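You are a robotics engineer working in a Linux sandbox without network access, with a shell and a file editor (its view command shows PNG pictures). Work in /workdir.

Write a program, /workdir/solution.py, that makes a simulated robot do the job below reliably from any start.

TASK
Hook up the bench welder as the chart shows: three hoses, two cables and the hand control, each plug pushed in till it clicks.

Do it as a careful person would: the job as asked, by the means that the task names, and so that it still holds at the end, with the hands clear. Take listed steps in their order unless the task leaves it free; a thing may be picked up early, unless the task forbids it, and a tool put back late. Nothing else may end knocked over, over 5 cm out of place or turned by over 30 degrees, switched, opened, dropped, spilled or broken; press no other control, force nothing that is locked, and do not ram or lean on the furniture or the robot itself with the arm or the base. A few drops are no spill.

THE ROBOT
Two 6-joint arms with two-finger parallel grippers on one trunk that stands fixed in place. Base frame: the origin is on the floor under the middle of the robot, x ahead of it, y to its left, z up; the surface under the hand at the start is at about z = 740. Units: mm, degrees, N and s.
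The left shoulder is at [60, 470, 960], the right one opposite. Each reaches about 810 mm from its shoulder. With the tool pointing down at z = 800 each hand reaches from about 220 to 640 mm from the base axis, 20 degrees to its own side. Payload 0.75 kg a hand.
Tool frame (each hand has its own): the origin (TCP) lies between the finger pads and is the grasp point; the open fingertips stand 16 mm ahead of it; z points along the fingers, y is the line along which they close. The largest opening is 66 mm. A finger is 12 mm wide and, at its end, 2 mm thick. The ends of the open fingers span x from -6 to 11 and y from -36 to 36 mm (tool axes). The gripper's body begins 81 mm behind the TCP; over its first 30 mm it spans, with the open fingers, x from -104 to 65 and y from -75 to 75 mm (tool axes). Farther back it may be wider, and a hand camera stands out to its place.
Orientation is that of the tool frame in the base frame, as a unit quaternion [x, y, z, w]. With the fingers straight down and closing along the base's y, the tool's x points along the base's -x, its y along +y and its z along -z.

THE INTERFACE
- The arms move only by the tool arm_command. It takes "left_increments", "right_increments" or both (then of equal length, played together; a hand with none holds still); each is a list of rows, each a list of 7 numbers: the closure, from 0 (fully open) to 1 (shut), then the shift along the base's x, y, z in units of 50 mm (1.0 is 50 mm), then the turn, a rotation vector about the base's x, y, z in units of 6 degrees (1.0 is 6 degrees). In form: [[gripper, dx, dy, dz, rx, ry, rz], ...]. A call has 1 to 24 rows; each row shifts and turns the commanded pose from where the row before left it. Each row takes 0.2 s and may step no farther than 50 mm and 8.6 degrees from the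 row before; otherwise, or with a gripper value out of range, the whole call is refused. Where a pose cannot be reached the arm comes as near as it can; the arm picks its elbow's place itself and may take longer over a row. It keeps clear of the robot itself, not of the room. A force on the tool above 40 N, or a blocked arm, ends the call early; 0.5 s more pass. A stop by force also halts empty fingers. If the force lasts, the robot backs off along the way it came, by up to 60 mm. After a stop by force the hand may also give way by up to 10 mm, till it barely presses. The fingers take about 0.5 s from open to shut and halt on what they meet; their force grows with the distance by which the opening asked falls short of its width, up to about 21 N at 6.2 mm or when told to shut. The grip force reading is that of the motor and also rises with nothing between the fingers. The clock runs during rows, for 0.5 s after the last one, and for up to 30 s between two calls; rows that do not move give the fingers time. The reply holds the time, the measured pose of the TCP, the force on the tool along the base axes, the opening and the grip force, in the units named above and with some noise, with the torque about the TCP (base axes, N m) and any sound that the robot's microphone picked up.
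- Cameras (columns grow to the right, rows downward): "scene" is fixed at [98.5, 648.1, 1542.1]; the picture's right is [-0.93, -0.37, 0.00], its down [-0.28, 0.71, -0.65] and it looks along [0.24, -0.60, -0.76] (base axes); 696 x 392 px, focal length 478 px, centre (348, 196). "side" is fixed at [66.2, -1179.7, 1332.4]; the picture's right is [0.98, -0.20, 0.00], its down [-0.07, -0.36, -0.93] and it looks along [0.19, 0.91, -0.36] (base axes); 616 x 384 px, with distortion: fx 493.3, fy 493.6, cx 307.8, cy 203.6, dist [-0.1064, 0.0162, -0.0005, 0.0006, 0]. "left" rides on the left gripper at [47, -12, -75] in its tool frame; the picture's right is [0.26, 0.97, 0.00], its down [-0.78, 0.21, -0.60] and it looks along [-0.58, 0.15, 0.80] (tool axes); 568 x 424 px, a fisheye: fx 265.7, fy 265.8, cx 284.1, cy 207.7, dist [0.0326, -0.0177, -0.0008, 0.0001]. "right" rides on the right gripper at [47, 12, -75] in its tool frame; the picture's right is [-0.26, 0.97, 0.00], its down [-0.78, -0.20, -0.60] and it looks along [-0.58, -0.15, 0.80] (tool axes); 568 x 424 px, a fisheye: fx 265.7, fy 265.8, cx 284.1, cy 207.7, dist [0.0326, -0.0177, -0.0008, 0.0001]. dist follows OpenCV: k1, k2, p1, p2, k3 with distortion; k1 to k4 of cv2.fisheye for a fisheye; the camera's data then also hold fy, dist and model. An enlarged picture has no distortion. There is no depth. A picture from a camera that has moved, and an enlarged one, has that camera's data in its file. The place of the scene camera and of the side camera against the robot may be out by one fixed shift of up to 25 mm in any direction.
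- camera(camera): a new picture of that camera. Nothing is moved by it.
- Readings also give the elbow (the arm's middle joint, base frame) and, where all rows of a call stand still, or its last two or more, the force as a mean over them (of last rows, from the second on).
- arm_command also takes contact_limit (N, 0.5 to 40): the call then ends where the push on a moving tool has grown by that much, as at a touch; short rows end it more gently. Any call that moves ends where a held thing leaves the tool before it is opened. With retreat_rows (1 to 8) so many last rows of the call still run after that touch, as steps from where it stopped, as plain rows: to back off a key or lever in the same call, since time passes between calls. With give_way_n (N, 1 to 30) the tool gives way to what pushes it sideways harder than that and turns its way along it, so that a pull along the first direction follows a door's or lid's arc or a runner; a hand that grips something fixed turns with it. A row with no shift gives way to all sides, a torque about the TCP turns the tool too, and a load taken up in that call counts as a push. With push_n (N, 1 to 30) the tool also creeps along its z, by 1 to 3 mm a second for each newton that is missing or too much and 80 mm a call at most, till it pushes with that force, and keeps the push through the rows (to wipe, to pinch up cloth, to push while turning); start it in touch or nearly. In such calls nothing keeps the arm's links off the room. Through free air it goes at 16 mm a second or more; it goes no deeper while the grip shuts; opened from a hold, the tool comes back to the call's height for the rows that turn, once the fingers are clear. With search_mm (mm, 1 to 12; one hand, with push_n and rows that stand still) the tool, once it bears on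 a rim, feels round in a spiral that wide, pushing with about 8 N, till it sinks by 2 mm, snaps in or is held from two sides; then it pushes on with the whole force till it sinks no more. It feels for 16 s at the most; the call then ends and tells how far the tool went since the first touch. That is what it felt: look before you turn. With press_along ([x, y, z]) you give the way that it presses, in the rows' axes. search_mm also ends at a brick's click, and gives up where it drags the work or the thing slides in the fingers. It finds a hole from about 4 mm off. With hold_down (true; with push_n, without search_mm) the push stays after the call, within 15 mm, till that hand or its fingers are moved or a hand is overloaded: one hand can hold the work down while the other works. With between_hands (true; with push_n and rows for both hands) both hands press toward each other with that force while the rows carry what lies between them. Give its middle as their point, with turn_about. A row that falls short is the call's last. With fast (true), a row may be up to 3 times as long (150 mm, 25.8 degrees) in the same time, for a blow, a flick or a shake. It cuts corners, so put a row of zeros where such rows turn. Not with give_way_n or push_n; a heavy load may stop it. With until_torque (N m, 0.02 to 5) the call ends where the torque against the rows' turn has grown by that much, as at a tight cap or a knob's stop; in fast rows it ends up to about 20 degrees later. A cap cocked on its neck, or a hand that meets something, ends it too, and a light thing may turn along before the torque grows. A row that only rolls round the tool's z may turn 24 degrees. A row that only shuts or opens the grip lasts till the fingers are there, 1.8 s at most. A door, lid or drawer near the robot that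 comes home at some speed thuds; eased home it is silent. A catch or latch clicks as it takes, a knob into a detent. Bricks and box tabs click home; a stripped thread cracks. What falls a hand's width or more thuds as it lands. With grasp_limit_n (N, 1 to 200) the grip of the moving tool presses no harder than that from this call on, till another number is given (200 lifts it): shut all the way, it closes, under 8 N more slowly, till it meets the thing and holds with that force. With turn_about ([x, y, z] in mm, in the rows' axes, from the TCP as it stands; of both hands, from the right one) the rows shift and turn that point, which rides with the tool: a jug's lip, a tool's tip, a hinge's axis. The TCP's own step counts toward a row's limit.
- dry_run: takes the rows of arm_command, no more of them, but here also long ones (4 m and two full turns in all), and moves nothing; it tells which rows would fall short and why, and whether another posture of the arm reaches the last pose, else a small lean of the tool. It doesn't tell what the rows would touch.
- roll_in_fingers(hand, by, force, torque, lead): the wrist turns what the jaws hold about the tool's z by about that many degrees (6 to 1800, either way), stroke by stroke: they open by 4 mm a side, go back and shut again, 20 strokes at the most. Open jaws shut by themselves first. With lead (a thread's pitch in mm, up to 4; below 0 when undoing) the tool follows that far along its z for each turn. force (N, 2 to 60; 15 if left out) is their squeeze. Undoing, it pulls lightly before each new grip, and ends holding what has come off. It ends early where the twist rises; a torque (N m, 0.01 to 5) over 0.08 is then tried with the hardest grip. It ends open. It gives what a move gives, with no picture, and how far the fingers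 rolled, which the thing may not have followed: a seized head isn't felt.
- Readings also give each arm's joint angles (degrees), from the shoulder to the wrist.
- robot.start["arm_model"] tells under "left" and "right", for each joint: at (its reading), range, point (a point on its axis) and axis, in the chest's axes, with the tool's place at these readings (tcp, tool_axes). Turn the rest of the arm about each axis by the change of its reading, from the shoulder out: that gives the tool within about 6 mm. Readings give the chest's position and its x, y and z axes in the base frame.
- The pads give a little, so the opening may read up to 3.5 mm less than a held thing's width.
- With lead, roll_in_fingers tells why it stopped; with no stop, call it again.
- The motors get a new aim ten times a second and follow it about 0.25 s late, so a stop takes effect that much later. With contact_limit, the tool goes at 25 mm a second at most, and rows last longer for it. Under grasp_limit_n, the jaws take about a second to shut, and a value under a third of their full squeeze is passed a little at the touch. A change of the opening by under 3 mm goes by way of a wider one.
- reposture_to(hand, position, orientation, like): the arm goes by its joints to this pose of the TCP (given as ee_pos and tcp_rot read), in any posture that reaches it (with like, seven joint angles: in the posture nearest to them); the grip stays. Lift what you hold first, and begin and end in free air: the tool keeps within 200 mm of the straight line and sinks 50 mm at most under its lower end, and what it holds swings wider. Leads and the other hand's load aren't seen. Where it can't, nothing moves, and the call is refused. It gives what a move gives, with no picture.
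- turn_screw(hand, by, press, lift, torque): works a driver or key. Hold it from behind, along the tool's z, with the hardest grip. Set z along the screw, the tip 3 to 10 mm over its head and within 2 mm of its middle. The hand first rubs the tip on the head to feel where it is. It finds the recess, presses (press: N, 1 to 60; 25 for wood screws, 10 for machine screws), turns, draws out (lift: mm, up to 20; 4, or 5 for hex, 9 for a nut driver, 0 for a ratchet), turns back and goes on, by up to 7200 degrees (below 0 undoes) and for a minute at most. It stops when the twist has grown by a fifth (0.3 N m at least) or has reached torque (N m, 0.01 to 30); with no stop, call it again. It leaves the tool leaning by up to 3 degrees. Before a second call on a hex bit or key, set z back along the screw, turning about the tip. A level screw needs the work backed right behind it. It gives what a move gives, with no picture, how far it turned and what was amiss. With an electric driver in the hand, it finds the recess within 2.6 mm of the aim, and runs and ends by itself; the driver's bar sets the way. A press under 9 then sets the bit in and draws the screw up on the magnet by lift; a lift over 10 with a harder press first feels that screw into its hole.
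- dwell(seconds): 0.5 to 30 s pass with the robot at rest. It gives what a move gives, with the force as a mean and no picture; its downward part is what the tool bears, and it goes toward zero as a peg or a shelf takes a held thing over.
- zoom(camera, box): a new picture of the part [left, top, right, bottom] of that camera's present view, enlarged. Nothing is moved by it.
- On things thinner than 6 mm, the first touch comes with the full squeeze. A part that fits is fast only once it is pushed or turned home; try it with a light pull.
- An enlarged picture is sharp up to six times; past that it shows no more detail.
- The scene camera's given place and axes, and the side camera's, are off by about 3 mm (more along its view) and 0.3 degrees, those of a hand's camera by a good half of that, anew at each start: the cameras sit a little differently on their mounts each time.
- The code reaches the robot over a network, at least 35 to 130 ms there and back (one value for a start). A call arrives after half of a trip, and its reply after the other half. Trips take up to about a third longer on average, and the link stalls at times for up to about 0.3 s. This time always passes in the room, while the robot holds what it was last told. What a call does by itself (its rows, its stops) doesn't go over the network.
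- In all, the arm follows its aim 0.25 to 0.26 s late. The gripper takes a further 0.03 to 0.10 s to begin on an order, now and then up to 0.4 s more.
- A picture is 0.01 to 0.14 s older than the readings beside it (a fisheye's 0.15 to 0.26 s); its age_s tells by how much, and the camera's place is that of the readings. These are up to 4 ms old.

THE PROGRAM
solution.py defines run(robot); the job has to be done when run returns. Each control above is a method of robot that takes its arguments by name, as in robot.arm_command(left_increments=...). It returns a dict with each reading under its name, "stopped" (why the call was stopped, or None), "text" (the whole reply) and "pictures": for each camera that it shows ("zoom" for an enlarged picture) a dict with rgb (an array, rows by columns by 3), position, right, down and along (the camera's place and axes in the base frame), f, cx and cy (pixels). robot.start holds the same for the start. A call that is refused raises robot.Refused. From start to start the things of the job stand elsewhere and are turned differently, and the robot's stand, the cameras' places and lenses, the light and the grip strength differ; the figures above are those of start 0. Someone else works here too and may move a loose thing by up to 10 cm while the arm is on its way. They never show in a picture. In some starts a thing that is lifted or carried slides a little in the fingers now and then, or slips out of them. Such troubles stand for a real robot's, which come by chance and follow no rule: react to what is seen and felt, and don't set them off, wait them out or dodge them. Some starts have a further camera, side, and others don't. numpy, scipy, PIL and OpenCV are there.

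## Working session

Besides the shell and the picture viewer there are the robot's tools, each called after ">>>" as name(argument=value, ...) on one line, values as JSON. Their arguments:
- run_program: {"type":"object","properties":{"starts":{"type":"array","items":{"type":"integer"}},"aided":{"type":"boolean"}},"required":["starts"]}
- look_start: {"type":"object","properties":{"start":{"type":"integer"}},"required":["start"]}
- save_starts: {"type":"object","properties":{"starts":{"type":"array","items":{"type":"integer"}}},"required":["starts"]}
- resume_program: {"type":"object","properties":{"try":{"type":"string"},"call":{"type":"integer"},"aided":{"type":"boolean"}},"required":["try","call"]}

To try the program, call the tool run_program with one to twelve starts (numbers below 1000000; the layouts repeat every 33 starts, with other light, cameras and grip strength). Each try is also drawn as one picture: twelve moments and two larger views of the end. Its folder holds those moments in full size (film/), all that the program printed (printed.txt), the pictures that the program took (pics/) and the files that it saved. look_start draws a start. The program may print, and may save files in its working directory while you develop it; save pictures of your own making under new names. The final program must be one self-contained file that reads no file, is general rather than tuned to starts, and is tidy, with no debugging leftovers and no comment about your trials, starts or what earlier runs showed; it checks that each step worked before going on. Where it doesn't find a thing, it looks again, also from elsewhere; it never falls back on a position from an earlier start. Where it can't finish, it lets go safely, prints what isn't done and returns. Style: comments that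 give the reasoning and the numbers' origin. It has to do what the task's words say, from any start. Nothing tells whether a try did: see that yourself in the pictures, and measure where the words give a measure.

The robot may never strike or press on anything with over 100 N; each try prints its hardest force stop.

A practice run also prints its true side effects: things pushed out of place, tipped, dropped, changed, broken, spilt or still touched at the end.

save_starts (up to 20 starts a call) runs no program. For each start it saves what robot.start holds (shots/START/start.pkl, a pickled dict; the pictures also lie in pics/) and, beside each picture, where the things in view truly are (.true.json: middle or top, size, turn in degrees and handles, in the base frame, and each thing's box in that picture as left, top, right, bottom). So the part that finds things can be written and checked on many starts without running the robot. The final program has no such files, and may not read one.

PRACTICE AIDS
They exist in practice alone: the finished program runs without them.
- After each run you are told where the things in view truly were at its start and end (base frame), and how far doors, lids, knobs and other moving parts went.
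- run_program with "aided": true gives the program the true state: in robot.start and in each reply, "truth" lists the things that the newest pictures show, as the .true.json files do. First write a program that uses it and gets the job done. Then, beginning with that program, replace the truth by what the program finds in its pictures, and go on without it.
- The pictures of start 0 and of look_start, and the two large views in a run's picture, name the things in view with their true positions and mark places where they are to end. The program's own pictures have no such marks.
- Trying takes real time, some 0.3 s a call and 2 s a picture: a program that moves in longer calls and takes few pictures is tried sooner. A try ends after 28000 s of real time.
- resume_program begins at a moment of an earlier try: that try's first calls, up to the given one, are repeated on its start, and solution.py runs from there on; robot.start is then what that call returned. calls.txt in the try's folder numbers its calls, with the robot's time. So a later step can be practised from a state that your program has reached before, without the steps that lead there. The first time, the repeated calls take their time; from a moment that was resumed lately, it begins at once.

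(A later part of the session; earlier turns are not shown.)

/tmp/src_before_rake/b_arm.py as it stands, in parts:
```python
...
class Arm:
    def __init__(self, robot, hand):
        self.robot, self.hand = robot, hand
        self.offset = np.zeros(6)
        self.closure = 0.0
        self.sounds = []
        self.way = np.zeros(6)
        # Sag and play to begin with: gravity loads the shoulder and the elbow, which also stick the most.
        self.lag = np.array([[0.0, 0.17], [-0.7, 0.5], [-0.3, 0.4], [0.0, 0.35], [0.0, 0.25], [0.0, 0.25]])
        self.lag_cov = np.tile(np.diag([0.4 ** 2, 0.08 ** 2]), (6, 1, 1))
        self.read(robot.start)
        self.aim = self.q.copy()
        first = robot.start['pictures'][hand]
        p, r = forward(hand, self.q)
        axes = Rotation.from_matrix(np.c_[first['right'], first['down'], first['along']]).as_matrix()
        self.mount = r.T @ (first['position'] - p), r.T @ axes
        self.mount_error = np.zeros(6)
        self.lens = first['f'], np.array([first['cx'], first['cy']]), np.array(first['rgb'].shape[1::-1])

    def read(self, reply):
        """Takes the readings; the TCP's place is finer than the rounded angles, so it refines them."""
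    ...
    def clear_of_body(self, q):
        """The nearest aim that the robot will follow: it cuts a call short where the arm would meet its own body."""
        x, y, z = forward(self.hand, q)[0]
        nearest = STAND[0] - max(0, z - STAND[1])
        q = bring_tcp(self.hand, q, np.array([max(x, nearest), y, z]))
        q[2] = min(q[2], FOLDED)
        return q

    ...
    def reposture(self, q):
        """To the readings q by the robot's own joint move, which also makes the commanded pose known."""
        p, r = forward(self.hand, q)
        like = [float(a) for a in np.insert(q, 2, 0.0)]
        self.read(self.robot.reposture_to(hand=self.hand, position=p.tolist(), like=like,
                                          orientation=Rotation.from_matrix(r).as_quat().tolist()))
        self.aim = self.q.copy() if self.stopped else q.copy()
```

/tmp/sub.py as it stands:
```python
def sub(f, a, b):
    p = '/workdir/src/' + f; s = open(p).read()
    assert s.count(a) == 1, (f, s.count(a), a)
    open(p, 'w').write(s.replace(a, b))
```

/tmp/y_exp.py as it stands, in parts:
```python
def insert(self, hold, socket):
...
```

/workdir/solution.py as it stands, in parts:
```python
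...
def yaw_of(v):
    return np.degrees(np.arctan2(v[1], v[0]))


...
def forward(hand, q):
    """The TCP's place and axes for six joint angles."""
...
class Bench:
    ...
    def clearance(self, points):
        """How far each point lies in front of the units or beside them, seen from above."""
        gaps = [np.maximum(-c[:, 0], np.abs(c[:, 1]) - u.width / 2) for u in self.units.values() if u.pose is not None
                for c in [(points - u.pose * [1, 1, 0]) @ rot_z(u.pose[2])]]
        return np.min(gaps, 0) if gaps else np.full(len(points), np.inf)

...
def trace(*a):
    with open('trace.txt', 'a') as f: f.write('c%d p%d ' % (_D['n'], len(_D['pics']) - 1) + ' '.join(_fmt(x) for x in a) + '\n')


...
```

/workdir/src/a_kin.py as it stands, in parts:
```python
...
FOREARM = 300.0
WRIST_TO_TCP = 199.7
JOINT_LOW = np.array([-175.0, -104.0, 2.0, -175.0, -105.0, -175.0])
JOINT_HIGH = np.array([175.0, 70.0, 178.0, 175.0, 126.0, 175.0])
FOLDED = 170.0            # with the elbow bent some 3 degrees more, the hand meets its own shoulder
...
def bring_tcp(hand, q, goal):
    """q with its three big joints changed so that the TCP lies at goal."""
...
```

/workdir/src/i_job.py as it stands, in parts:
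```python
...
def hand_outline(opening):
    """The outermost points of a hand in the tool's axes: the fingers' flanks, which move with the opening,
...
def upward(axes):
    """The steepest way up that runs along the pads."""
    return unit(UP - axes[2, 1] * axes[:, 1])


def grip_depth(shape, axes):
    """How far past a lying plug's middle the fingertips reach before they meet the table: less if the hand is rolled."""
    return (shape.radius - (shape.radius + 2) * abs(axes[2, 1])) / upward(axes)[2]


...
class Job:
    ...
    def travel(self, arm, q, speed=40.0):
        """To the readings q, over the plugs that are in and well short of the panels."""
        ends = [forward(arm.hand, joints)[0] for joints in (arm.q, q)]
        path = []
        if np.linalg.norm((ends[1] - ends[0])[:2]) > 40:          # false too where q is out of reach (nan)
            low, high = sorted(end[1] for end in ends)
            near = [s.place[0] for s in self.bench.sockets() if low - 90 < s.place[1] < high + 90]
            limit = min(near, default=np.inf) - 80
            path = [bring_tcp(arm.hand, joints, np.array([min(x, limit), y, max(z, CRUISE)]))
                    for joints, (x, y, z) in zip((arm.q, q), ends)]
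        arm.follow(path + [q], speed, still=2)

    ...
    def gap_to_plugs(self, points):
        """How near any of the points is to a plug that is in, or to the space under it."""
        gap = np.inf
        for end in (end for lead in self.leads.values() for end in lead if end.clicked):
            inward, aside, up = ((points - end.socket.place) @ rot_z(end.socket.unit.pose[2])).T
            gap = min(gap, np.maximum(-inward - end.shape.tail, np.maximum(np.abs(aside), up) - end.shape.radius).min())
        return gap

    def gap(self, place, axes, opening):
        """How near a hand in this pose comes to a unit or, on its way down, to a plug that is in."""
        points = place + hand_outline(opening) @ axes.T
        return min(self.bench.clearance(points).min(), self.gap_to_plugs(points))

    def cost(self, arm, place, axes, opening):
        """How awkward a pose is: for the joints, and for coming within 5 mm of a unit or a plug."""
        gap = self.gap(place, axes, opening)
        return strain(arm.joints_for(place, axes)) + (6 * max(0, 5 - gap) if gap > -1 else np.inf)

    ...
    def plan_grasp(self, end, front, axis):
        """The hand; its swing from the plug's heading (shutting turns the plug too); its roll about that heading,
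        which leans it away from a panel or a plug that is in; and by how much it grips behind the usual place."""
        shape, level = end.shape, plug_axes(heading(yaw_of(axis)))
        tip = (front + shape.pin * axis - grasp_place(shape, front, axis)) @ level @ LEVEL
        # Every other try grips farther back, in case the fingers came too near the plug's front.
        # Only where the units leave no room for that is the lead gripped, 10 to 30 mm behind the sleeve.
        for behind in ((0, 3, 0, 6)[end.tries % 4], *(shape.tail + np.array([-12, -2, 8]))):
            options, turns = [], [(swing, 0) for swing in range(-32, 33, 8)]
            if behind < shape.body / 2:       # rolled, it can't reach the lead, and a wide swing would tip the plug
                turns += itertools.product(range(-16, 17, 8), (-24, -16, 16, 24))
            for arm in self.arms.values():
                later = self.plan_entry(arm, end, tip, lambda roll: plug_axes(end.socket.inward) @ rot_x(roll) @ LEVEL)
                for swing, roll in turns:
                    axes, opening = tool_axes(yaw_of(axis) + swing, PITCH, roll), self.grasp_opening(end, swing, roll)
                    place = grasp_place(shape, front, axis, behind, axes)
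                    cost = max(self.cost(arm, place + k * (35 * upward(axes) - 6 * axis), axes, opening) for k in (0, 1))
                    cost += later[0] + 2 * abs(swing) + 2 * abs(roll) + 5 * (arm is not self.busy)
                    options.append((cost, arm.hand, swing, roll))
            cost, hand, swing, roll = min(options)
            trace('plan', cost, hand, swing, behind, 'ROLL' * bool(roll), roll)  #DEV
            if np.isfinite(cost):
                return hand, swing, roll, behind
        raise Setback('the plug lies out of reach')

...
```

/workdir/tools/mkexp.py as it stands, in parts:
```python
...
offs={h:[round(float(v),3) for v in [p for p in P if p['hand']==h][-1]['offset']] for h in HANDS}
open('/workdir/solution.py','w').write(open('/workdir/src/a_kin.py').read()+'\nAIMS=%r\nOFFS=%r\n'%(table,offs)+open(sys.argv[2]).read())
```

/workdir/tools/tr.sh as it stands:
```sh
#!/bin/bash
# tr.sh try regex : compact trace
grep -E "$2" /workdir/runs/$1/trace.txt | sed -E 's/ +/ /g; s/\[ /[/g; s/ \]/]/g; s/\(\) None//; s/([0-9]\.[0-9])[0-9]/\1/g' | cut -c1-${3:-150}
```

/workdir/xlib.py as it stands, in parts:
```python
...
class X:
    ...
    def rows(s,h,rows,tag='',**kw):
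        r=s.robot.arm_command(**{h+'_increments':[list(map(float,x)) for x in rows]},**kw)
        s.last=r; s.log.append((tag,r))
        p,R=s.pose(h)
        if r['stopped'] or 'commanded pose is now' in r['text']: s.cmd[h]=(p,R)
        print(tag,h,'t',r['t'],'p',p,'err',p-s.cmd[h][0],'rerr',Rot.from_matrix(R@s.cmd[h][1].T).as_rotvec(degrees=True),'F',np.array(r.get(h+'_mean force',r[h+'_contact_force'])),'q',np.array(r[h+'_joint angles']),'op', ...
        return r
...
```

```bash
cd /workdir; tools/tr.sh 049_start476 'SETBACK|SIDESTEP|OVER|ROLL|DRAWN|=====|close |lay down|EVENT.*(pop|thud|stopped|force|outside)' 170
```

```text
c29 p11 ===== blue SUPPLY try 0 [515.9 291.0 795.]
c38 p14 close blue [439.2 262.9 746.5] -4.0 0.0 support 0.7
c63 p17 ===== blue COLD try 0 [514.5 161.2 795.]
c68 p19 close blue [427.9 130.9 746.3] -36.9 0.0 support 0.7
c94 p22 ===== red RETURN try 0 [516.6 353.0 795.]
c101 p25 close red [480.9 337.6 745.6] 4.4 0.8 support 0.6
c124 p28 ===== red HOT try 0 [514.0 101.2 795.]
c129 p30 close red [489.2 84.4 747.4] -3.9 -0.4 support 0.6
c152 p33 ===== green GAS try 0 [513.0 -18.7 795.]
c161 p36 close green [380.1 -15.2 745.1] -18.5 -5.4 support 0.8
c184 p39 ===== green GAS try 0 [511.9 -131.4 795.]
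c193 p43 close green [332.8 -143.6 745.5] -71.3 -6.2 support 0.5
c201 p44 SETBACK the plug lies badly in the fingers
c203 p44 lay down [332.8 -143.6 745.5] [408.5 -44.1 747.3] [327.3 336.4 336.7]
c208 p44 ===== green GAS try 1 [511.9 -131.4 795.]
c213 p46 OVER black MINUS [421.4 -74.6 751.0] -133.4 -1.0
c215 p47 SETBACK the plug lies out of reach
c215 p47 ===== green GAS try 2 [511.9 -131.4 795.]
c222 p50 close green [454.9 -133.2 745.0] -16.1 -0.4 support 0.7
c245 p53 ===== black POWER try 0 [513.5 41.2 795.]
c258 p58 plan 81.7 right 8 0 ROLL -16
c262 p59 close black [450.5 13.7 747.8] 71.6 -0.8 support 0.5
c264 p59 SETBACK the hand came down on something
c267 p59 ===== black MINUS try 0 [511.5 -189.4 795.]
c273 p61 plan 71.9 right 16 0 ROLL 16
c276 p62 close black [471.7 -85.6 750.3] -68.1 -11.4 support 0.2
c276 p62 SETBACK the plug is no longer where it lay
c279 p62 ===== black POWER try 1 [513.5 41.2 795.]
c288 p65 close black [456.6 2.4 747.4] 60.7 -0.9 support 0.5
c295 p65 EVENT None stopped in row 4 (right hand): the force on the tool passed its limit at 40 N (the readings are from after the stop); the commanded pose is now the me
c295 p65 SETBACK the arm was stopped
c297 p65 EVENT None stopped in row 5 (right hand): the force on the tool passed its limit at 40 N (the readings are from after the stop); the commanded pose is now the me
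c297 p65 SETBACK in recovery the arm was stopped
c302 p65 ===== black MINUS try 1 [511.5 -189.4 795.]
c310 p68 close black [460.4 -90.0 748.6] -40.9 -13.2 support 0.6
c334 p71 ===== black POWER try 2 [513.5 41.2 795.]
c342 p74 close black [428.6 -8.3 748.2] 70.2 -0.8 support 0.5
c350 p74 EVENT None stopped in row 4 (right hand): the force on the tool passed its limit at 40 N (the readings are from after the stop); the commanded pose is now the me
c350 p74 SETBACK the arm was stopped
c352 p74 lay down [428.6 -8.3 748.2] [444.0 31.5 750.8] [57.0 61.5 64.5]
c357 p74 ===== black POWER try 3 [513.5 41.2 795.]
c367 p76 EVENT None stopped in row 6 (right hand): the force on the tool passed its limit at 40 N (the readings are from after the stop); the commanded pose is now the me
c367 p76 SETBACK the arm was stopped
c370 p76 ===== yellow PLUS try 0 [510.7 -305.4 795.]
c377 p78 close yellow [446.8 -332.9 748.8] -22.7 -0.4 support 0.7
c427 p85 SETBACK the pin does not find the hole
c429 p85 lay down [446.8 -332.9 748.8] [446.6 -352.9 750.8] [43.7 48.8 51.4]
c434 p85 ===== yellow WORK try 0 [508.3 -442.9 795.]
c440 p87 close yellow [426.9 -484.2 748.8] 2.6 -0.1 support 0.7
c446 p87 SETBACK the fingers came down on something
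c448 p87 lay down [426.9 -484.2 748.8] [427. -454.2 750.8] [35.6 39.1 39.2]
c453 p87 ===== yellow PLUS try 1 [510.7 -305.4 795.]
c461 p90 close yellow [436.5 -355.6 748.7] -18.2 -0.4 support 0.7
c511 p97 SETBACK the pin does not find the hole
c513 p97 lay down [436.5 -355.6 748.7] [451.9 -305.7 750.8] [53.7 56.5 58.9]
c518 p97 ===== yellow WORK try 1 [508.3 -442.9 795.]
c526 p100 close yellow [437.3 -476.0 748.9] -13.5 -0.2 support 0.7
c532 p100 SETBACK the fingers came down on something
c534 p100 lay down [437.3 -476.0 748.9] [437.3 -496.0 750.8] [46.5 51.5 51.5]
c539 p100 ===== yellow PLUS try 2 [510.7 -305.4 795.]
c547 p103 close yellow [435.6 -338.0 748.8] 9.9 -0.0 support 0.7
c552 p103 SETBACK the fingers do not hold the plug
c555 p103 ===== yellow WORK try 2 [508.3 -442.9 795.]
c565 p107 close yellow [438.9 -496.8 748.6] -2.1 -0.0 support 0.7
c571 p107 SETBACK the fingers came down on something
c573 p107 lay down [438.9 -496.8 748.6] [438.9 -456.8 750.8] [54.1 58.4 63.7]
c578 p107 ===== yellow PLUS try 3 [510.7 -305.4 795.]
c586 p110 close yellow [439.4 -348.2 749.0] -13.4 -0.1 support 0.7
c636 p117 SETBACK the pin does not find the hole
c638 p117 lay down [439.4 -348.2 749.0] [454.7 -308.3 750.8] [44.1 45.8 51.4]
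c643 p117 ===== yellow WORK try 3 [508.3 -442.9 795.]
c653 p121 close yellow [444.9 -473.2 748.6] -10.6 -0.0 support 0.7
c703 p128 SETBACK the pin does not find the hole
c705 p128 lay down [444.9 -473.2 748.6] [445.0 -433.2 750.8] [44.8 51.7 59.8]
c710 p128 ===== grey REMOTE try 0 [511.1 -247.4 795.]
c716 p130 close grey [444.0 -254.8 746.7] -4.3 0.2 support 0.6
c716 p130 SIDESTEP [-0.0 -1. -0.]
c718 p130 SETBACK the hand came down on something
c721 p130 ===== grey REMOTE try 1 [511.1 -247.4 795.]
c729 p133 close grey [430.4 -249.5 748.8] -6.8 2.0 support 0.4
c784 p148 ===== black POWER try 4 [513.5 41.2 795.]
c792 p150 EVENT None stopped in row 9 (right hand): the arm was blocked; the commanded pose is now the measured one
c792 p150 SETBACK the arm was stopped
c795 p150 ===== black POWER try 5 [513.5 41.2 795.]
c804 p152 EVENT None stopped in row 19 (right hand): the arm was blocked (forearm on something outside); the commanded pose is now the measured one
c804 p152 SETBACK the arm was stopped
c807 p152 ===== black POWER try 6 [513.5 41.2 795.]
c816 p154 EVENT None stopped in row 11 (right hand): the arm was blocked (forearm on something outside); the commanded pose is now the measured one
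c816 p154 SETBACK the arm was stopped
c819 p154 ===== yellow PLUS try 4 [510.7 -305.4 795.]
c828 p157 close yellow [458.5 -315.2 748.9] -7.0 -0.2 support 0.7
c836 p158 SETBACK the socket does not show
c838 p158 lay down [458.5 -315.2 748.9] [443.3 -345.1 750.8] [59.8 74.5 75.7]
c843 p158 ===== yellow WORK try 4 [508.3 -442.9 795.]
c851 p161 close yellow [443.7 -440.9 748.9] 19.5 -0.1 support 0.7
c889 p166 ===== yellow PLUS try 5 [510.7 -305.4 795.]
c896 p169 close yellow [474.7 -301.2 749.4] 8.2 -0.1 support 0.7
c904 p170 SETBACK the socket does not show
c906 p170 lay down [474.7 -301.2 749.4] [444.1 -391.0 750.8] [145.2 152.2 156.5]
c911 p170 ===== yellow PLUS try 6 [510.7 -305.4 795.]
c919 p173 close yellow [481.2 -307.5 749.4] 6.1 -0.2 support 0.7
c927 p174 SETBACK the socket does not show
c929 p174 lay down [481.2 -307.5 749.4] [450.9 -347.3 750.8] [71.7 84.6 87.0]
c958 p185 ===== black POWER try 7 [513.5 41.2 795.]
c966 p187 EVENT None stopped in row 11 (right hand): the arm was blocked; the commanded pose is now the measured one
c966 p187 SETBACK the arm was stopped
c969 p187 ===== black POWER try 8 [513.5 41.2 795.]
c978 p189 EVENT None stopped in row 21 (right hand): the arm was blocked (forearm on something outside); the commanded pose is now the measured one
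c978 p189 SETBACK the arm was stopped
c981 p189 EVENT None stopped in row 3 (right hand): the arm was blocked (forearm on something outside); the commanded pose is now the measured one
c981 p189 SETBACK in recovery the arm was stopped
c984 p189 ===== black POWER try 9 [513.5 41.2 795.]
c993 p191 EVENT None stopped in row 20 (right hand): the arm was blocked; the commanded pose is now the measured one
c993 p191 SETBACK the arm was stopped
c996 p191 ===== yellow PLUS try 7 [510.7 -305.4 795.]
c1005 p194 close yellow [491.6 -291.1 749.] 11.3 -0.1 support 0.7
c1013 p195 SETBACK the socket does not show
c1015 p195 lay down [491.6 -291.1 749.] [445.9 -390.8 750.8] [152.4 166.9 167.0]
c1020 p195 ===== yellow PLUS try 8 [510.7 -305.4 795.]
c1028 p198 close yellow [506.5 -330.8 749.0] -7.5 -0.4 support 0.7
c1036 p199 SETBACK the socket does not show
c1038 p199 lay down [506.5 -330.8 749.0] [446.3 -360.4 750.8] [98.7 104.3 106.1]
c1043 p199 ===== yellow PLUS try 9 [510.7 -305.4 795.]
c1051 p202 close yellow [490.4 -285.4 749.3] 14.0 -0.1 support 0.7
c1059 p203 SETBACK the socket does not show
c1061 p203 lay down [490.4 -285.4 749.3] [444.6 -395.1 750.8] [163.7 172.1 178.0]
```

```bash
cd /workdir; cat > tools/t20.py <<'E'
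"""wrist clearance over the calls of tries"""
import sys,pickle,re,glob,numpy as np
sys.path.insert(0,'/workdir')
import solution as S
num=r'-?\d+\.?\d*(?:e-?\d+)?'
def load(t):
    pics,calls=pickle.load(open(f'runs/{t}/log.pkl','rb'))
    v=None
    for l in open(f'runs/{t}/trace.txt'):
        if ' bench ' in l: v=list(map(float,re.findall(num,l[l.index('['):])))
    b=S.Bench([]); v=np.array(v)
    for u,p in zip(b.units.values(),v[:12].reshape(4,3)): u.pose=p
    off={'left':v[12:18],'right':v[24:30]}
    return b,off,calls
if __name__=='__main__':
  for t in sys.argv[1:]:
    b,off,calls=load(t); rows=[]
    for n,(name,k,r) in enumerate(calls):
        if name!='arm_command': continue
        hand='left' if 'left_increments' in k else 'right'
        q=np.delete(np.array(r[hand+'_joint angles'],float),2)+off[hand]
        p,R=S.forward(hand,q); w=p-S.WRIST_TO_TCP*R[:,2]
        c=b.clearance(w[None])[0]; rows.append((c,n+1))
        if r.get('stopped'): print(t,'STOP c%d'%(n+1),hand,'tcp',p.round(),'yaw %.0f'%S.yaw_of(R[:,2]),'wrist',w.round(),'clear %.0f'%c,'q',q.round(),np.round(r[hand+'_contact_force']),r['stopped'][18:75])
    print(t,'min wrist clearance',[(round(c),n) for c,n in sorted(rows)[:4]])
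E
python3 tools/t20.py $(cd runs; ls -d 049_* 041_*); python3 - <<'E'
import json,glob
d=json.load(open('/workdir/shots/14/pics/000_scene.true.json'))
for t in d['things']:
    if 'plug' not in t['name'] and 'hose' not in t['name'] and 'cable' not in t['name']: print(t)
E
```

```text
041_start339 STOP c159 left tcp [426.  29. 853.] yaw 5 wrist [ 290.   18. 1000.] clear 232 q [ 63.  42.  77. 129. -55. -80.] [-6. 10.  1.] left hand): the held thing left the tool; the commanded p
041_start339 STOP c302 right tcp [ 396. -240.  790.] yaw -25 wrist [ 274. -183.  937.] clear 244 q [ 53.  29. 119. 112. -46. -45.] [-4. -6.  4.] right hand): the held thing left the tool; the commanded 
041_start339 min wrist clearance [(127, 83), (127, 82), (127, 84), (131, 81)]
041_start341 min wrist clearance [(135, 172), (135, 174), (135, 173), (139, 171)]
041_start345 min wrist clearance [(127, 329), (127, 328), (127, 330), (128, 326)]
041_start347 min wrist clearance [(111, 122), (112, 124), (112, 123), (113, 121)]
041_start348 min wrist clearance [(115, 358), (115, 359), (115, 357), (116, 354)]
041_start349 min wrist clearance [(128, 191), (129, 192), (129, 193), (133, 346)]
041_start350 min wrist clearance [(149, 53), (149, 54), (149, 55), (151, 235)]
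041_start351 min wrist clearance [(137, 323), (137, 325), (137, 324), (142, 322)]
041_start353 min wrist clearance [(107, 331), (108, 332), (108, 333), (111, 330)]
041_start355 min wrist clearance [(135, 325), (135, 326), (135, 327), (137, 324)]
041_start356 min wrist clearance [(139, 83), (139, 84), (139, 82), (142, 81)]
041_start357 min wrist clearance [(127, 173), (127, 174), (127, 172), (132, 171)]
049_start476 STOP c295 right tcp [435. -45. 796.] yaw 60 wrist [ 369. -158.  947.] clear 142 q [  45.   38.   98. -114.  -11.  104.] [ 1.  2. -4.] right hand): the force on the tool passed its limit at 40
049_start476 STOP c297 right tcp [435. -53. 806.] yaw 59 wrist [ 366. -167.  954.] clear 146 q [  45.   35.  101. -106.  -10.   97.] [ 1.  1. -1.] right hand): the force on the tool passed its limit at 40
049_start476 STOP c350 right tcp [470.  -0. 825.] yaw 5 wrist [324. -13. 960.] clear 189 q [ 60.  50.  70. 122. -46. -83.] [ 4.  6. -0.] right hand): the force on the tool passed its limit at 40
049_start476 STOP c367 right tcp [397. -57. 834.] yaw 124 wrist [ 490. -193.  947.] clear 22 q [  33.   48.   76. -120.  -73.   71.] [11.  7. -5.] right hand): the force on the tool passed its limit at 40
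049_start476 STOP c792 right tcp [400. -68. 802.] yaw 130 wrist [ 493. -178.  941.] clear 19 q [  34.   51.   72. -131.  -72.   58.] [ 0. -2. -0.] right hand): the arm was blocked; the commanded pose is n
049_start476 STOP c804 right tcp [384. -45. 804.] yaw 125 wrist [ 489. -196.  881.] clear 22 q [  33.   56.   75. -109.  -77.   49.] [-17. -10.   7.] (right hand): the arm was blocked (forearm on something o
049_start476 STOP c816 right tcp [391. -43. 807.] yaw 122 wrist [ 488. -201.  880.] clear 23 q [  32.   56.   76. -106.  -76.   47.] [ 1.  1. -0.] (right hand): the arm was blocked (forearm on something o
049_start476 STOP c966 right tcp [384. -48. 818.] yaw 125 wrist [ 489. -200.  894.] clear 23 q [  32.   54.   76. -109.  -78.   46.] [ 4.  4. -4.] (right hand): the arm was blocked; the commanded pose is 
049_start476 STOP c978 right tcp [378. -53. 811.] yaw 128 wrist [ 491. -199.  887.] clear 20 q [  32.   55.   75. -111.  -80.   49.] [-23. -12.   9.] (right hand): the arm was blocked (forearm on something o
049_start476 STOP c981 right tcp [369. -78. 821.] yaw 128 wrist [ 488. -227.  881.] clear 24 q [  30.   54.   80. -108.  -84.   49.] [ 3.  1. -0.] right hand): the arm was blocked (forearm on something ou
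049_start476 STOP c993 right tcp [379. -49. 829.] yaw 126 wrist [ 489. -203.  893.] clear 22 q [  32.   54.   76. -107.  -81.   46.] [ 8.  6. -6.] (right hand): the arm was blocked; the commanded pose is 
049_start476 min wrist clearance [(12, 795), (19, 792), (19, 370), (20, 978)]
049_start509 min wrist clearance [(130, 212), (130, 210), (131, 211), (133, 209)]
049_start534 STOP c153 left tcp [422. 201. 843.] yaw -8 wrist [281. 220. 983.] clear 235 q [ 49.  19. 124.  88. -28. -53.] [ 6. -6. -6.] left hand): the held thing left the tool; the commanded p
049_start534 STOP c228 left tcp [468. -31. 794.] yaw -12 wrist [337.  -3. 942.] clear 180 q [ 60.  56.  61. 132. -42. -92.] [-2.  5.  0.] left hand): the held thing left the tool; the commanded p
049_start534 min wrist clearance [(90, 135), (90, 134), (90, 136), (94, 133)]
049_start540 min wrist clearance [(124, 141), (125, 134), (128, 136), (128, 138)]
049_start550 min wrist clearance [(134, 134), (135, 135), (135, 136), (138, 133)]
049_start567 min wrist clearance [(90, 137), (90, 136), (91, 135), (93, 134)]
049_start573 min wrist clearance [(127, 134), (129, 131), (129, 132), (130, 133)]
049_start575 min wrist clearance [(152, 86), (152, 117), (152, 118), (152, 119)]
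049_start606 min wrist clearance [(128, 140), (130, 133), (132, 137), (132, 138)]
049_start707 min wrist clearance [(142, 212), (142, 214), (142, 213), (144, 211)]
049_start740 min wrist clearance [(143, 210), (143, 211), (143, 212), (147, 209)]
049_start773 STOP c328 right tcp [445. -36. 806.] yaw 14 wrist [318. -67. 957.] clear 195 q [ 57.  42.  87. 123. -32. -95.] [ 1. -1. -4.] right hand): the force on the tool passed its limit at 40
049_start773 STOP c330 right tcp [443. -39. 808.] yaw 15 wrist [313. -73. 956.] clear 199 q [ 57.  41.  89. 119. -31. -90.] [ 4.  2. -6.] right hand): the force on the tool passed its limit at 40
049_start773 STOP c652 right tcp [429. -47. 813.] yaw -1 wrist [293. -44. 959.] clear 219 q [ 61.  43.  85. 123. -46. -81.] [ 2.  2. -2.] right hand): the force on the tool passed its limit at 40
049_start773 STOP c654 right tcp [427. -59. 810.] yaw 1 wrist [290. -60. 955.] clear 222 q [ 61.  41.  90. 119. -43. -77.] [ 6.  4. -4.] right hand): the force on the tool passed its limit at 40
049_start773 min wrist clearance [(151, 115), (151, 116), (151, 114), (152, 58)]
{'name': 'grey lead', 'centre': [319.0, -266.0, 745.0], 'corners': [[414.0, -248.0, 749.0], [414.0, -248.0, 749.0], [267.0, -289.0, 744.0], [264.0, -336.0, 752.0]], 'top_z': 753.0, 'box': [379, 204, 447, 220]}
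```

```bash
cd /tmp; cp -r /workdir/src /tmp/src_049; cat sub.py; cat > p50.py <<'E'
from sub import sub
sub('i_job.py','''    """How far past a lying plug's middle the fingertips reach before they meet the table: less if the hand is rolled."""''',
'''    """How far past a lying plug's middle the fingertips reach before they meet the table: less for a rolled hand."""''')
sub('i_job.py','''                    cost = max(self.cost(arm, place + k * (35 * upward(axes) - 6 * axis), axes, opening) for k in (0, 1))
''','''                    cost = max(self.cost(arm, p, axes, opening) for p in (place, place + 35 * upward(axes) - 6 * axis))
''')
sub('i_job.py','''        """How near a hand in this pose comes to a unit or, on its way down, to a plug that is in."""
        points = place + hand_outline(opening) @ axes.T
        return min(self.bench.clearance(points).min(), self.gap_to_plugs(points))
''','''        """How near a hand in this pose, or its wrist, comes to a unit or, on its way down, to a plug that is in."""
        points, wrist = place + hand_outline(opening) @ axes.T, place - WRIST_TO_TCP * axes[:, 2]
        return min(self.bench.clearance(points).min(), self.bench.clearance(wrist[None])[0] - WRIST_RADIUS,
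                   self.gap_to_plugs(points))
''')
sub('a_kin.py','''WRIST_TO_TCP = 199.7
''','''WRIST_TO_TCP = 199.7
WRIST_RADIUS = 60.0       # twice its housing's, for the forearm that slants away from it
''')
sub('b_arm.py','''        self.read(robot.start)
''','''        self.lag_kept = None          # the lag as it was before a stop, for as long as the command is in doubt
        self.read(robot.start)
''')
sub('b_arm.py','''                self.aim = self.q.copy()
                self.lag_cov[:, 0, 0] += 0.4 ** 2
''','''                self.aim = self.q.copy()
                self.lag_kept = self.lag.copy() if self.lag_kept is None else self.lag_kept
                self.lag_cov[:, 0, 0] += 0.4 ** 2
''')
sub('b_arm.py','''        self.aim = self.q.copy() if self.stopped else q.copy()
''','''        self.aim = self.q.copy() if self.stopped else q.copy()

    def regain_command(self):
        """After a stop, makes the commanded pose known again by a short joint move up and back."""
        if self.lag_kept is not None:
            self.lag, self.lag_kept, self.way = self.lag_kept, None, np.zeros(6)
            self.reposture(self.clear_of_body(bring_tcp(self.hand, self.q, forward(self.hand, self.q)[0] + [-10, 0, 25])))
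''')
sub('i_job.py','''        ends = [forward(arm.hand, joints)[0] for joints in (arm.q, q)]
''','''        if not self.carried:
            arm.regain_command()
        ends = [forward(arm.hand, joints)[0] for joints in (arm.q, q)]
''')
E
python3 p50.py; cd /workdir; cat > src/x_resume.py <<'E'

_loose=Job.loose
def _loose2(self,colour):
    l=_loose(self,colour)
    return l[::-1] if colour=='green' else l
Job.loose=_loose2
_init=Job.__init__
def _init2(self,robot):
    _init(self,robot)
    for c in ('blue','red','yellow','grey'): del self.leads[c]
Job.__init__=_init2
E
./build.sh; awk 'length>120{print FILENAME": "FNR}' src/[a-w]_*.py | head -20; cat src/d_ring.py | head -30
```

```text
def sub(f, a, b):
    p = '/workdir/src/' + f; s = open(p).read()
    assert s.count(a) == 1, (f, s.count(a), a)
    open(p, 'w').write(s.replace(a, b))
1720 solution.py
src/b_arm.py: 196
src/g_find.py: 100
src/i_job.py: 163
src/i_job.py: 243
src/i_job.py: 265


# ---------------------------------------------------------------------------
# A socket is a black hole in a coloured ring on a white, upright panel.
# Each point of the ring's rim gives a plane through the camera that touches the
# ring; these planes are linear in the ring's middle.
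# ---------------------------------------------------------------------------
RING = 17.0                       # outer radius, the same on every socket
TABLE = 740.0                     # as the task gives it
SOCKET_HEIGHT = TABLE + 55.0      # all four units have their sockets at one height


def circle(count):
    a = np.linspace(0, 2 * np.pi, count, endpoint=False)
    return np.c_[np.cos(a), np.sin(a)]


def ellipse_points(ellipse, count):
    """Points of an OpenCV ellipse and its outward normals."""
    middle, size, angle = ellipse
    axes = rot_z(angle)[:2, :2].T
    return middle + circle(count) * size / 2 @ axes, unit(circle(count) / size @ axes)


def off_ellipse(ellipse, pixels):
    middle, size, angle = ellipse
    return (np.linalg.norm((pixels - middle) @ rot_z(angle)[:2, :2] / size * 2, axis=1) - 1) * np.mean(size) / 2


def rim_steps(view, pixels, normals, level):
```

>>> run_program(starts=[476,773,509,575])

```text
start 476: the program ran to its end; ended at 517 s after 189 calls; force stops 0; side effects: none; picture: runs/050_start476/film.png
truly, at the start (base frame, mm): blue hose middle [345.0, 208.0, 746.0]; blue plug middle [431.0, 267.0, 748.0], turned -93.0 degrees; blue plug middle [419.0, 141.0, 748.0], turned -91.0 degrees; red hose middle [358.0, 208.0, 744.0]; red plug middle [471.0, 339.0, 748.0], turned -85.0 degrees; red plug middle [484.0, 89.0, 748.0], turned -89.0 degrees; green hose middle [285.0, -37.0, 747.0]; green plug middle [376.0, -7.0, 748.0], turned -108.0 degrees; green plug middle [342.0, -113.0, 747.0], turned -107.0 degrees; black cable middle [330.0, -72.0, 747.0]; black plug middle [455.0, 34.0, 751.0], turned -95.0 degrees; black plug middle [438.0, -197.0, 751.0], turned -95.0 degrees; yellow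 cable middle [339.0, -355.0, 745.0]; yellow plug middle [441.0, -322.0, 751.0], turned -112.0 degrees; yellow plug middle [389.0, -450.0, 751.0], turned -112.0 degrees; grey lead middle [319.0, -266.0, 745.0]
truly, at the end (base frame, mm): blue hose middle [345.0, 208.0, 746.0]; blue plug middle [431.0, 267.0, 748.0], turned -93.0 degrees; blue plug middle [419.0, 141.0, 748.0], turned -91.0 degrees; red hose middle [357.0, 208.0, 744.0]; red plug middle [471.0, 339.0, 748.0], turned -85.0 degrees; red plug middle [479.0, 96.0, 748.0], turned -81.0 degrees; green hose middle [431.0, -65.0, 790.0]; green plug middle [507.0, -15.0, 795.0], turned -91.0 degrees; green plug middle [508.0, -128.0, 795.0], turned -91.0 degrees; black cable middle [398.0, -97.0, 792.0]; black plug middle [503.0, 44.0, 795.0], turned -89.0 degrees; black plug middle [503.0, -187.0, 795.0], turned -89.0 degrees; yellow cable middle [339.0, -355.0, 745.0]; yellow plug middle [441.0, -322.0, 751.0], turned -112.0 degrees; yellow plug middle [389.0, -450.0, 751.0], turned -112.0 degrees; grey lead middle [319.0, -266.0, 745.0]
All eleven plugs have clicked and are still in.

start 773: the program ran to its end; ended at 689 s after 240 calls; force stops 0; side effects: none; picture: runs/050_start773/film.png
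truly, at the start (base frame, mm): blue hose middle [345.0, 208.0, 746.0]; blue plug middle [431.0, 267.0, 748.0], turned -93.0 degrees; blue plug middle [419.0, 141.0, 748.0], turned -91.0 degrees; red hose middle [358.0, 208.0, 744.0]; red plug middle [470.0, 339.0, 748.0], turned -85.0 degrees; red plug middle [484.0, 89.0, 748.0], turned -89.0 degrees; green hose middle [285.0, -37.0, 747.0]; green plug middle [376.0, -7.0, 748.0], turned -108.0 degrees; green plug middle [342.0, -113.0, 747.0], turned -107.0 degrees; black cable middle [330.0, -72.0, 747.0]; black plug middle [455.0, 34.0, 751.0], turned -95.0 degrees; black plug middle [438.0, -197.0, 751.0], turned -95.0 degrees; yellow cable middle [339.0, -355.0, 745.0]; yellow plug middle [441.0, -322.0, 751.0], turned -112.0 degrees; yellow plug middle [389.0, -450.0, 751.0], turned -112.0 degrees; grey lead middle [319.0, -266.0, 745.0]
truly, at the end (base frame, mm): blue hose middle [345.0, 208.0, 746.0]; blue plug middle [431.0, 267.0, 748.0], turned -94.0 degrees; blue plug middle [419.0, 141.0, 748.0], turned -91.0 degrees; red hose middle [358.0, 209.0, 744.0]; red plug middle [470.0, 339.0, 748.0], turned -85.0 degrees; red plug middle [482.0, 102.0, 748.0], turned -80.0 degrees; green hose middle [431.0, -64.0, 790.0]; green plug middle [508.0, -15.0, 795.0], turned -91.0 degrees; green plug middle [507.0, -127.0, 795.0], turned -92.0 degrees; black cable middle [398.0, -96.0, 791.0]; black plug middle [503.0, 45.0, 795.0], turned -90.0 degrees; black plug middle [503.0, -187.0, 795.0], turned -89.0 degrees; yellow cable middle [339.0, -355.0, 745.0]; yellow plug middle [441.0, -322.0, 751.0], turned -112.0 degrees; yellow plug middle [389.0, -450.0, 751.0], turned -112.0 degrees; grey lead middle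 [318.0, -271.0, 745.0]
All eleven plugs have clicked and are still in.

start 509: the program ran to its end; ended at 825 s after 239 calls; force stops 0; side effects: none; picture: runs/050_start509/film.png
truly, at the start (base frame, mm): blue hose middle [345.0, 208.0, 746.0]; blue plug middle [431.0, 267.0, 748.0], turned -93.0 degrees; blue plug middle [419.0, 141.0, 748.0], turned -91.0 degrees; red hose middle [358.0, 208.0, 744.0]; red plug middle [470.0, 339.0, 748.0], turned -85.0 degrees; red plug middle [484.0, 89.0, 748.0], turned -89.0 degrees; green hose middle [285.0, -37.0, 747.0]; green plug middle [376.0, -7.0, 748.0], turned -108.0 degrees; green plug middle [342.0, -113.0, 747.0], turned -107.0 degrees; black cable middle [330.0, -72.0, 747.0]; black plug middle [455.0, 34.0, 751.0], turned -95.0 degrees; black plug middle [438.0, -197.0, 751.0], turned -95.0 degrees; yellow cable middle [339.0, -355.0, 745.0]; yellow plug middle [441.0, -322.0, 751.0], turned -112.0 degrees; yellow plug middle [389.0, -450.0, 751.0], turned -112.0 degrees; grey lead middle [319.0, -266.0, 745.0]
truly, at the end (base frame, mm): blue hose middle [345.0, 208.0, 746.0]; blue plug middle [431.0, 267.0, 748.0], turned -94.0 degrees; blue plug middle [419.0, 141.0, 748.0], turned -91.0 degrees; red hose middle [356.0, 208.0, 744.0]; red plug middle [470.0, 339.0, 748.0], turned -85.0 degrees; red plug middle [477.0, 99.0, 748.0], turned -79.0 degrees; green hose middle [431.0, -65.0, 790.0]; green plug middle [508.0, -15.0, 795.0], turned -91.0 degrees; green plug middle [508.0, -127.0, 795.0], turned -91.0 degrees; black cable middle [399.0, -96.0, 792.0]; black plug middle [503.0, 45.0, 795.0], turned -89.0 degrees; black plug middle [503.0, -186.0, 795.0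], turned -90.0 degrees; yellow cable middle [339.0, -355.0, 745.0]; yellow plug middle [441.0, -322.0, 751.0], turned -112.0 degrees; yellow plug middle [389.0, -450.0, 751.0], turned -112.0 degrees; grey lead middle [319.0, -267.0, 745.0]
All eleven plugs have clicked and are still in.

start 575: the program ran to its end; ended at 1364 s after 393 calls; force stops 0; side effects: none; picture: runs/050_start575/film.png
truly, at the start (base frame, mm): blue hose middle [345.0, 208.0, 746.0]; blue plug middle [431.0, 267.0, 748.0], turned -93.0 degrees; blue plug middle [419.0, 141.0, 748.0], turned -91.0 degrees; red hose middle [358.0, 208.0, 744.0]; red plug middle [470.0, 339.0, 748.0], turned -85.0 degrees; red plug middle [484.0, 89.0, 748.0], turned -89.0 degrees; green hose middle [285.0, -37.0, 747.0]; green plug middle [376.0, -7.0, 748.0], turned -108.0 degrees; green plug middle [342.0, -113.0, 747.0], turned -107.0 degrees; black cable middle [330.0, -72.0, 747.0]; black plug middle [455.0, 34.0, 751.0], turned -95.0 degrees; black plug middle [438.0, -197.0, 751.0], turned -95.0 degrees; yellow cable middle [339.0, -355.0, 745.0]; yellow plug middle [441.0, -322.0, 751.0], turned -112.0 degrees; yellow plug middle [389.0, -450.0, 751.0], turned -112.0 degrees; grey lead middle [319.0, -266.0, 745.0]
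truly, at the end (base frame, mm): blue hose middle [345.0, 208.0, 746.0]; blue plug middle [431.0, 267.0, 748.0], turned -93.0 degrees; blue plug middle [419.0, 141.0, 748.0], turned -91.0 degrees; red hose middle [358.0, 208.0, 744.0]; red plug middle [470.0, 339.0, 748.0], turned -85.0 degrees; red plug middle [483.0, 90.0, 748.0], turned -86.0 degrees; green hose middle [430.0, -70.0, 788.0]; green plug middle [508.0, -15.0, 794.0], turned -90.0 degrees; green plug middle [507.0, -128.0, 795.0], turned -91.0 degrees; black cable middle [386.0, -70.0, 779.0]; black plug middle [503.0, 45.0, 795.0], turned -90.0 degrees; black plug middle [503.0, -186.0, 794.0], turned -89.0 degrees; yellow cable middle [339.0, -355.0, 745.0]; yellow plug middle [441.0, -322.0, 751.0], turned -112.0 degrees; yellow plug middle [389.0, -450.0, 751.0], turned -112.0 degrees; grey lead middle [319.0, -268.0, 745.0]
All eleven plugs have clicked and are still in.
```

```bash
cd /workdir; ls src; for s in 476 773 509 575; do echo "--- $s"; tools/tr.sh 050_start$s 'SETBACK|SIDESTEP|OVER|ROLL|DRAWN|=====|close |neighbour|lay down|EVENT.*(pop|thud|stopped|force|outside)' 120; done
```

```text
a_kin.py
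b_arm.py
c_view.py
d_ring.py
e_bench.py
f_plug.py
g_find.py
h_hold.py
i_job.py
x_dev.py
x_resume.py
--- 476
c29 p11 ===== green GAS try 0 [511.7 -132.6 795.]
c34 p13 neighbour [447.0 -204.1 747.9] on top False covered False shadow False
c34 p13 neighbour [466.7 27.5 747.0] on top False covered True shadow False
c34 p13 neighbour [447.8 -206.4 747.6] on top False covered False shadow False
c37 p14 close green [345.7 -121.2 745.3] -17.8 -0.0 support 0.6
c62 p17 ===== green GAS try 0 [512.9 -19.9 795.]
c68 p20 neighbour [485.7 52.9 747.1] on top False covered True shadow False
c68 p20 neighbour [494.6 -218.2 747.8] on top False covered False shadow False
c71 p21 close green [420.8 6.8 744.7] 33.6 -11.0 support 0.8
c71 p21 SIDESTEP [0.5 -0.8 -0.]
c95 p24 ===== black POWER try 0 [513.5 40.0 795.]
c109 p29 SETBACK the plug was not found
c109 p29 ===== black MINUS try 0 [511.2 -190.6 795.]
c125 p35 close black [493.5 -219.5 748.3] 15.8 -0.5 support 0.6
c149 p38 ===== black POWER try 1 [513.5 40.0 795.]
c154 p40 plan 85.2 right 0 3 ROLL -24
c158 p41 close black [500.0 77.0 748.1] 64.2 -0.9 support 0.6
--- 773
c29 p11 ===== green GAS try 0 [511.4 -134.8 795.]
c34 p13 neighbour [447.8 -205.7 747.4] on top False covered False shadow False
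c34 p13 neighbour [466.8 26.5 749.3] on top False covered True shadow False
c34 p13 neighbour [447.4 -207.9 748.1] on top False covered False shadow False
c37 p14 close green [344.3 -120.8 746.4] -17.5 -0.7 support 0.7
c60 p17 ===== green GAS try 0 [513.1 -22.1 795.]
c65 p19 close green [417.9 0.5 746.2] 31.0 -10.6 support 0.8
c65 p19 SIDESTEP [0.5 -0.8 -0.]
c90 p22 ===== black POWER try 0 [514. 37.8 795.]
c104 p27 SETBACK the plug was not found
c104 p27 ===== black MINUS try 0 [510.6 -192.8 795.]
c120 p33 close black [491.9 -222.8 749.2] 15.7 -0.4 support 0.6
c127 p33 EVENT None stopped in row 8 (right hand): the held thing left the tool; the commanded pose is now the measured 
c127 p33 SETBACK the arm was stopped
c130 p33 ===== black POWER try 1 [514. 37.8 795.]
c146 p38 close black [497.9 86.5 748.0] 39.2 0.0 support 0.7
c146 p38 SIDESTEP [0.5 -0.8 -0.]
c152 p38 SETBACK the fingers do not hold the plug
c155 p38 ===== black MINUS try 1 [510.6 -192.8 795.]
c174 p45 close black [490.6 -273.9 748.8] -6.7 -0.9 support 0.6
c197 p48 ===== black POWER try 2 [514. 37.8 795.]
c202 p50 plan 73.1 right 0 0 ROLL -24
c206 p51 close black [501.2 76.8 748.0] 62.1 -0.7 support 0.7
--- 509
c29 p11 ===== green GAS try 0 [512.4 -134.3 795.]
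c34 p13 neighbour [448.1 -204.9 747.6] on top False covered False shadow False
c34 p13 neighbour [447.9 -206.5 748.0] on top False covered False shadow False
c37 p14 close green [345.3 -121.2 746.1] -17.5 -0.7 support 0.8
c61 p17 ===== green GAS try 0 [513.9 -21.7 795.]
c67 p20 neighbour [495.3 -218.9 747.8] on top False covered False shadow False
c70 p21 close green [411.7 0.4 746.3] 36.4 -10.5 support 0.7
c70 p21 SIDESTEP [0.5 -0.8 -0.]
c94 p24 ===== black POWER try 0 [514.7 38.2 795.]
c108 p29 SETBACK the plug was not found
c108 p29 ===== black MINUS try 0 [511.7 -192.3 795.]
c124 p35 close black [493.1 -221.4 749.3] 16.4 -0.1 support 0.7
c148 p38 ===== black POWER try 1 [514.7 38.2 795.]
c176 p50 SETBACK the plug was not found
c176 p50 ===== black POWER try 2 [514.7 38.2 795.]
c204 p62 plan 77.8 right 0 0 ROLL -24
c207 p63 close black [501.1 79.2 747.6] 57.3 -0.7 support 0.7
--- 575
c29 p11 ===== green GAS try 0 [511.4 -130.7 795.]
c34 p13 neighbour [446.2 -201.6 747.9] on top False covered False shadow False
c34 p13 neighbour [447.0 -203.1 747.5] on top False covered False shadow False
c34 p13 neighbour [463.7 29.1 748.7] on top False covered True shadow False
c37 p14 close green [344. -119.9 746.0] -17.3 -0.4 support 0.7
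c60 p17 ===== green GAS try 0 [512.0 -17.9 795.]
c66 p20 neighbour [487.6 58.5 746.6] on top False covered True shadow False
c66 p20 neighbour [494.1 -215.9 747.8] on top False covered False shadow False
c69 p21 close green [421.1 6.9 745.7] 34.2 -9.8 support 0.7
c69 p21 SIDESTEP [0.5 -0.8 -0.]
c99 p25 ===== black POWER try 0 [512.3 42.0 795.]
c113 p30 SETBACK the plug was not found
c113 p30 ===== black MINUS try 0 [511.2 -188.7 795.]
c129 p36 close black [495.1 -219.4 748.2] 17.3 1.0 support 0.6
c152 p39 ===== black POWER try 1 [512.3 42.0 795.]
c180 p51 SETBACK the plug was not found
c180 p51 ===== black POWER try 2 [512.3 42.0 795.]
c187 p54 SETBACK the plug lies out of reach
c190 p54 ===== black POWER try 3 [512.3 42.0 795.]
c197 p57 SETBACK the plug lies out of reach
c206 p61 ===== black POWER try 4 [512.3 42.0 795.]
c234 p73 SETBACK the plug was not found
c234 p73 ===== black POWER try 5 [512.3 42.0 795.]
c241 p76 SETBACK the plug lies out of reach
c241 p76 ===== black POWER try 6 [512.3 42.0 795.]
c268 p88 plan 77.7 right 0 0 ROLL -24
c271 p89 close black [498.7 69.9 748.5] 62.3 -10.0 support 0.6
c276 p89 SETBACK the fingers came down on something
c278 p89 lay down [498.7 69.9 748.5] [453.6 50.1 750.8] [53.2 55.0 66.1]
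c279 p89 EVENT thud stopped in row 14 (right hand): the held thing left the tool; the commanded pose is now the measured
c279 p89 SETBACK in recovery the arm was stopped
c292 p93 ===== black POWER try 7 [512.3 42.0 795.]
c320 p105 plan 44.4 left 0 6 ROLL 16
c324 p106 close black [485.7 -73.8 747.2] -29.5 -21.3 support 0.7
c324 p106 SETBACK the place is out of reach
c327 p106 ===== black POWER try 8 [512.3 42.0 795.]
c357 p118 plan 44.8 right 0 0 ROLL 16
c360 p119 close black [487.3 -78.9 748.6] -30.1 -21.0 support 0.7
```

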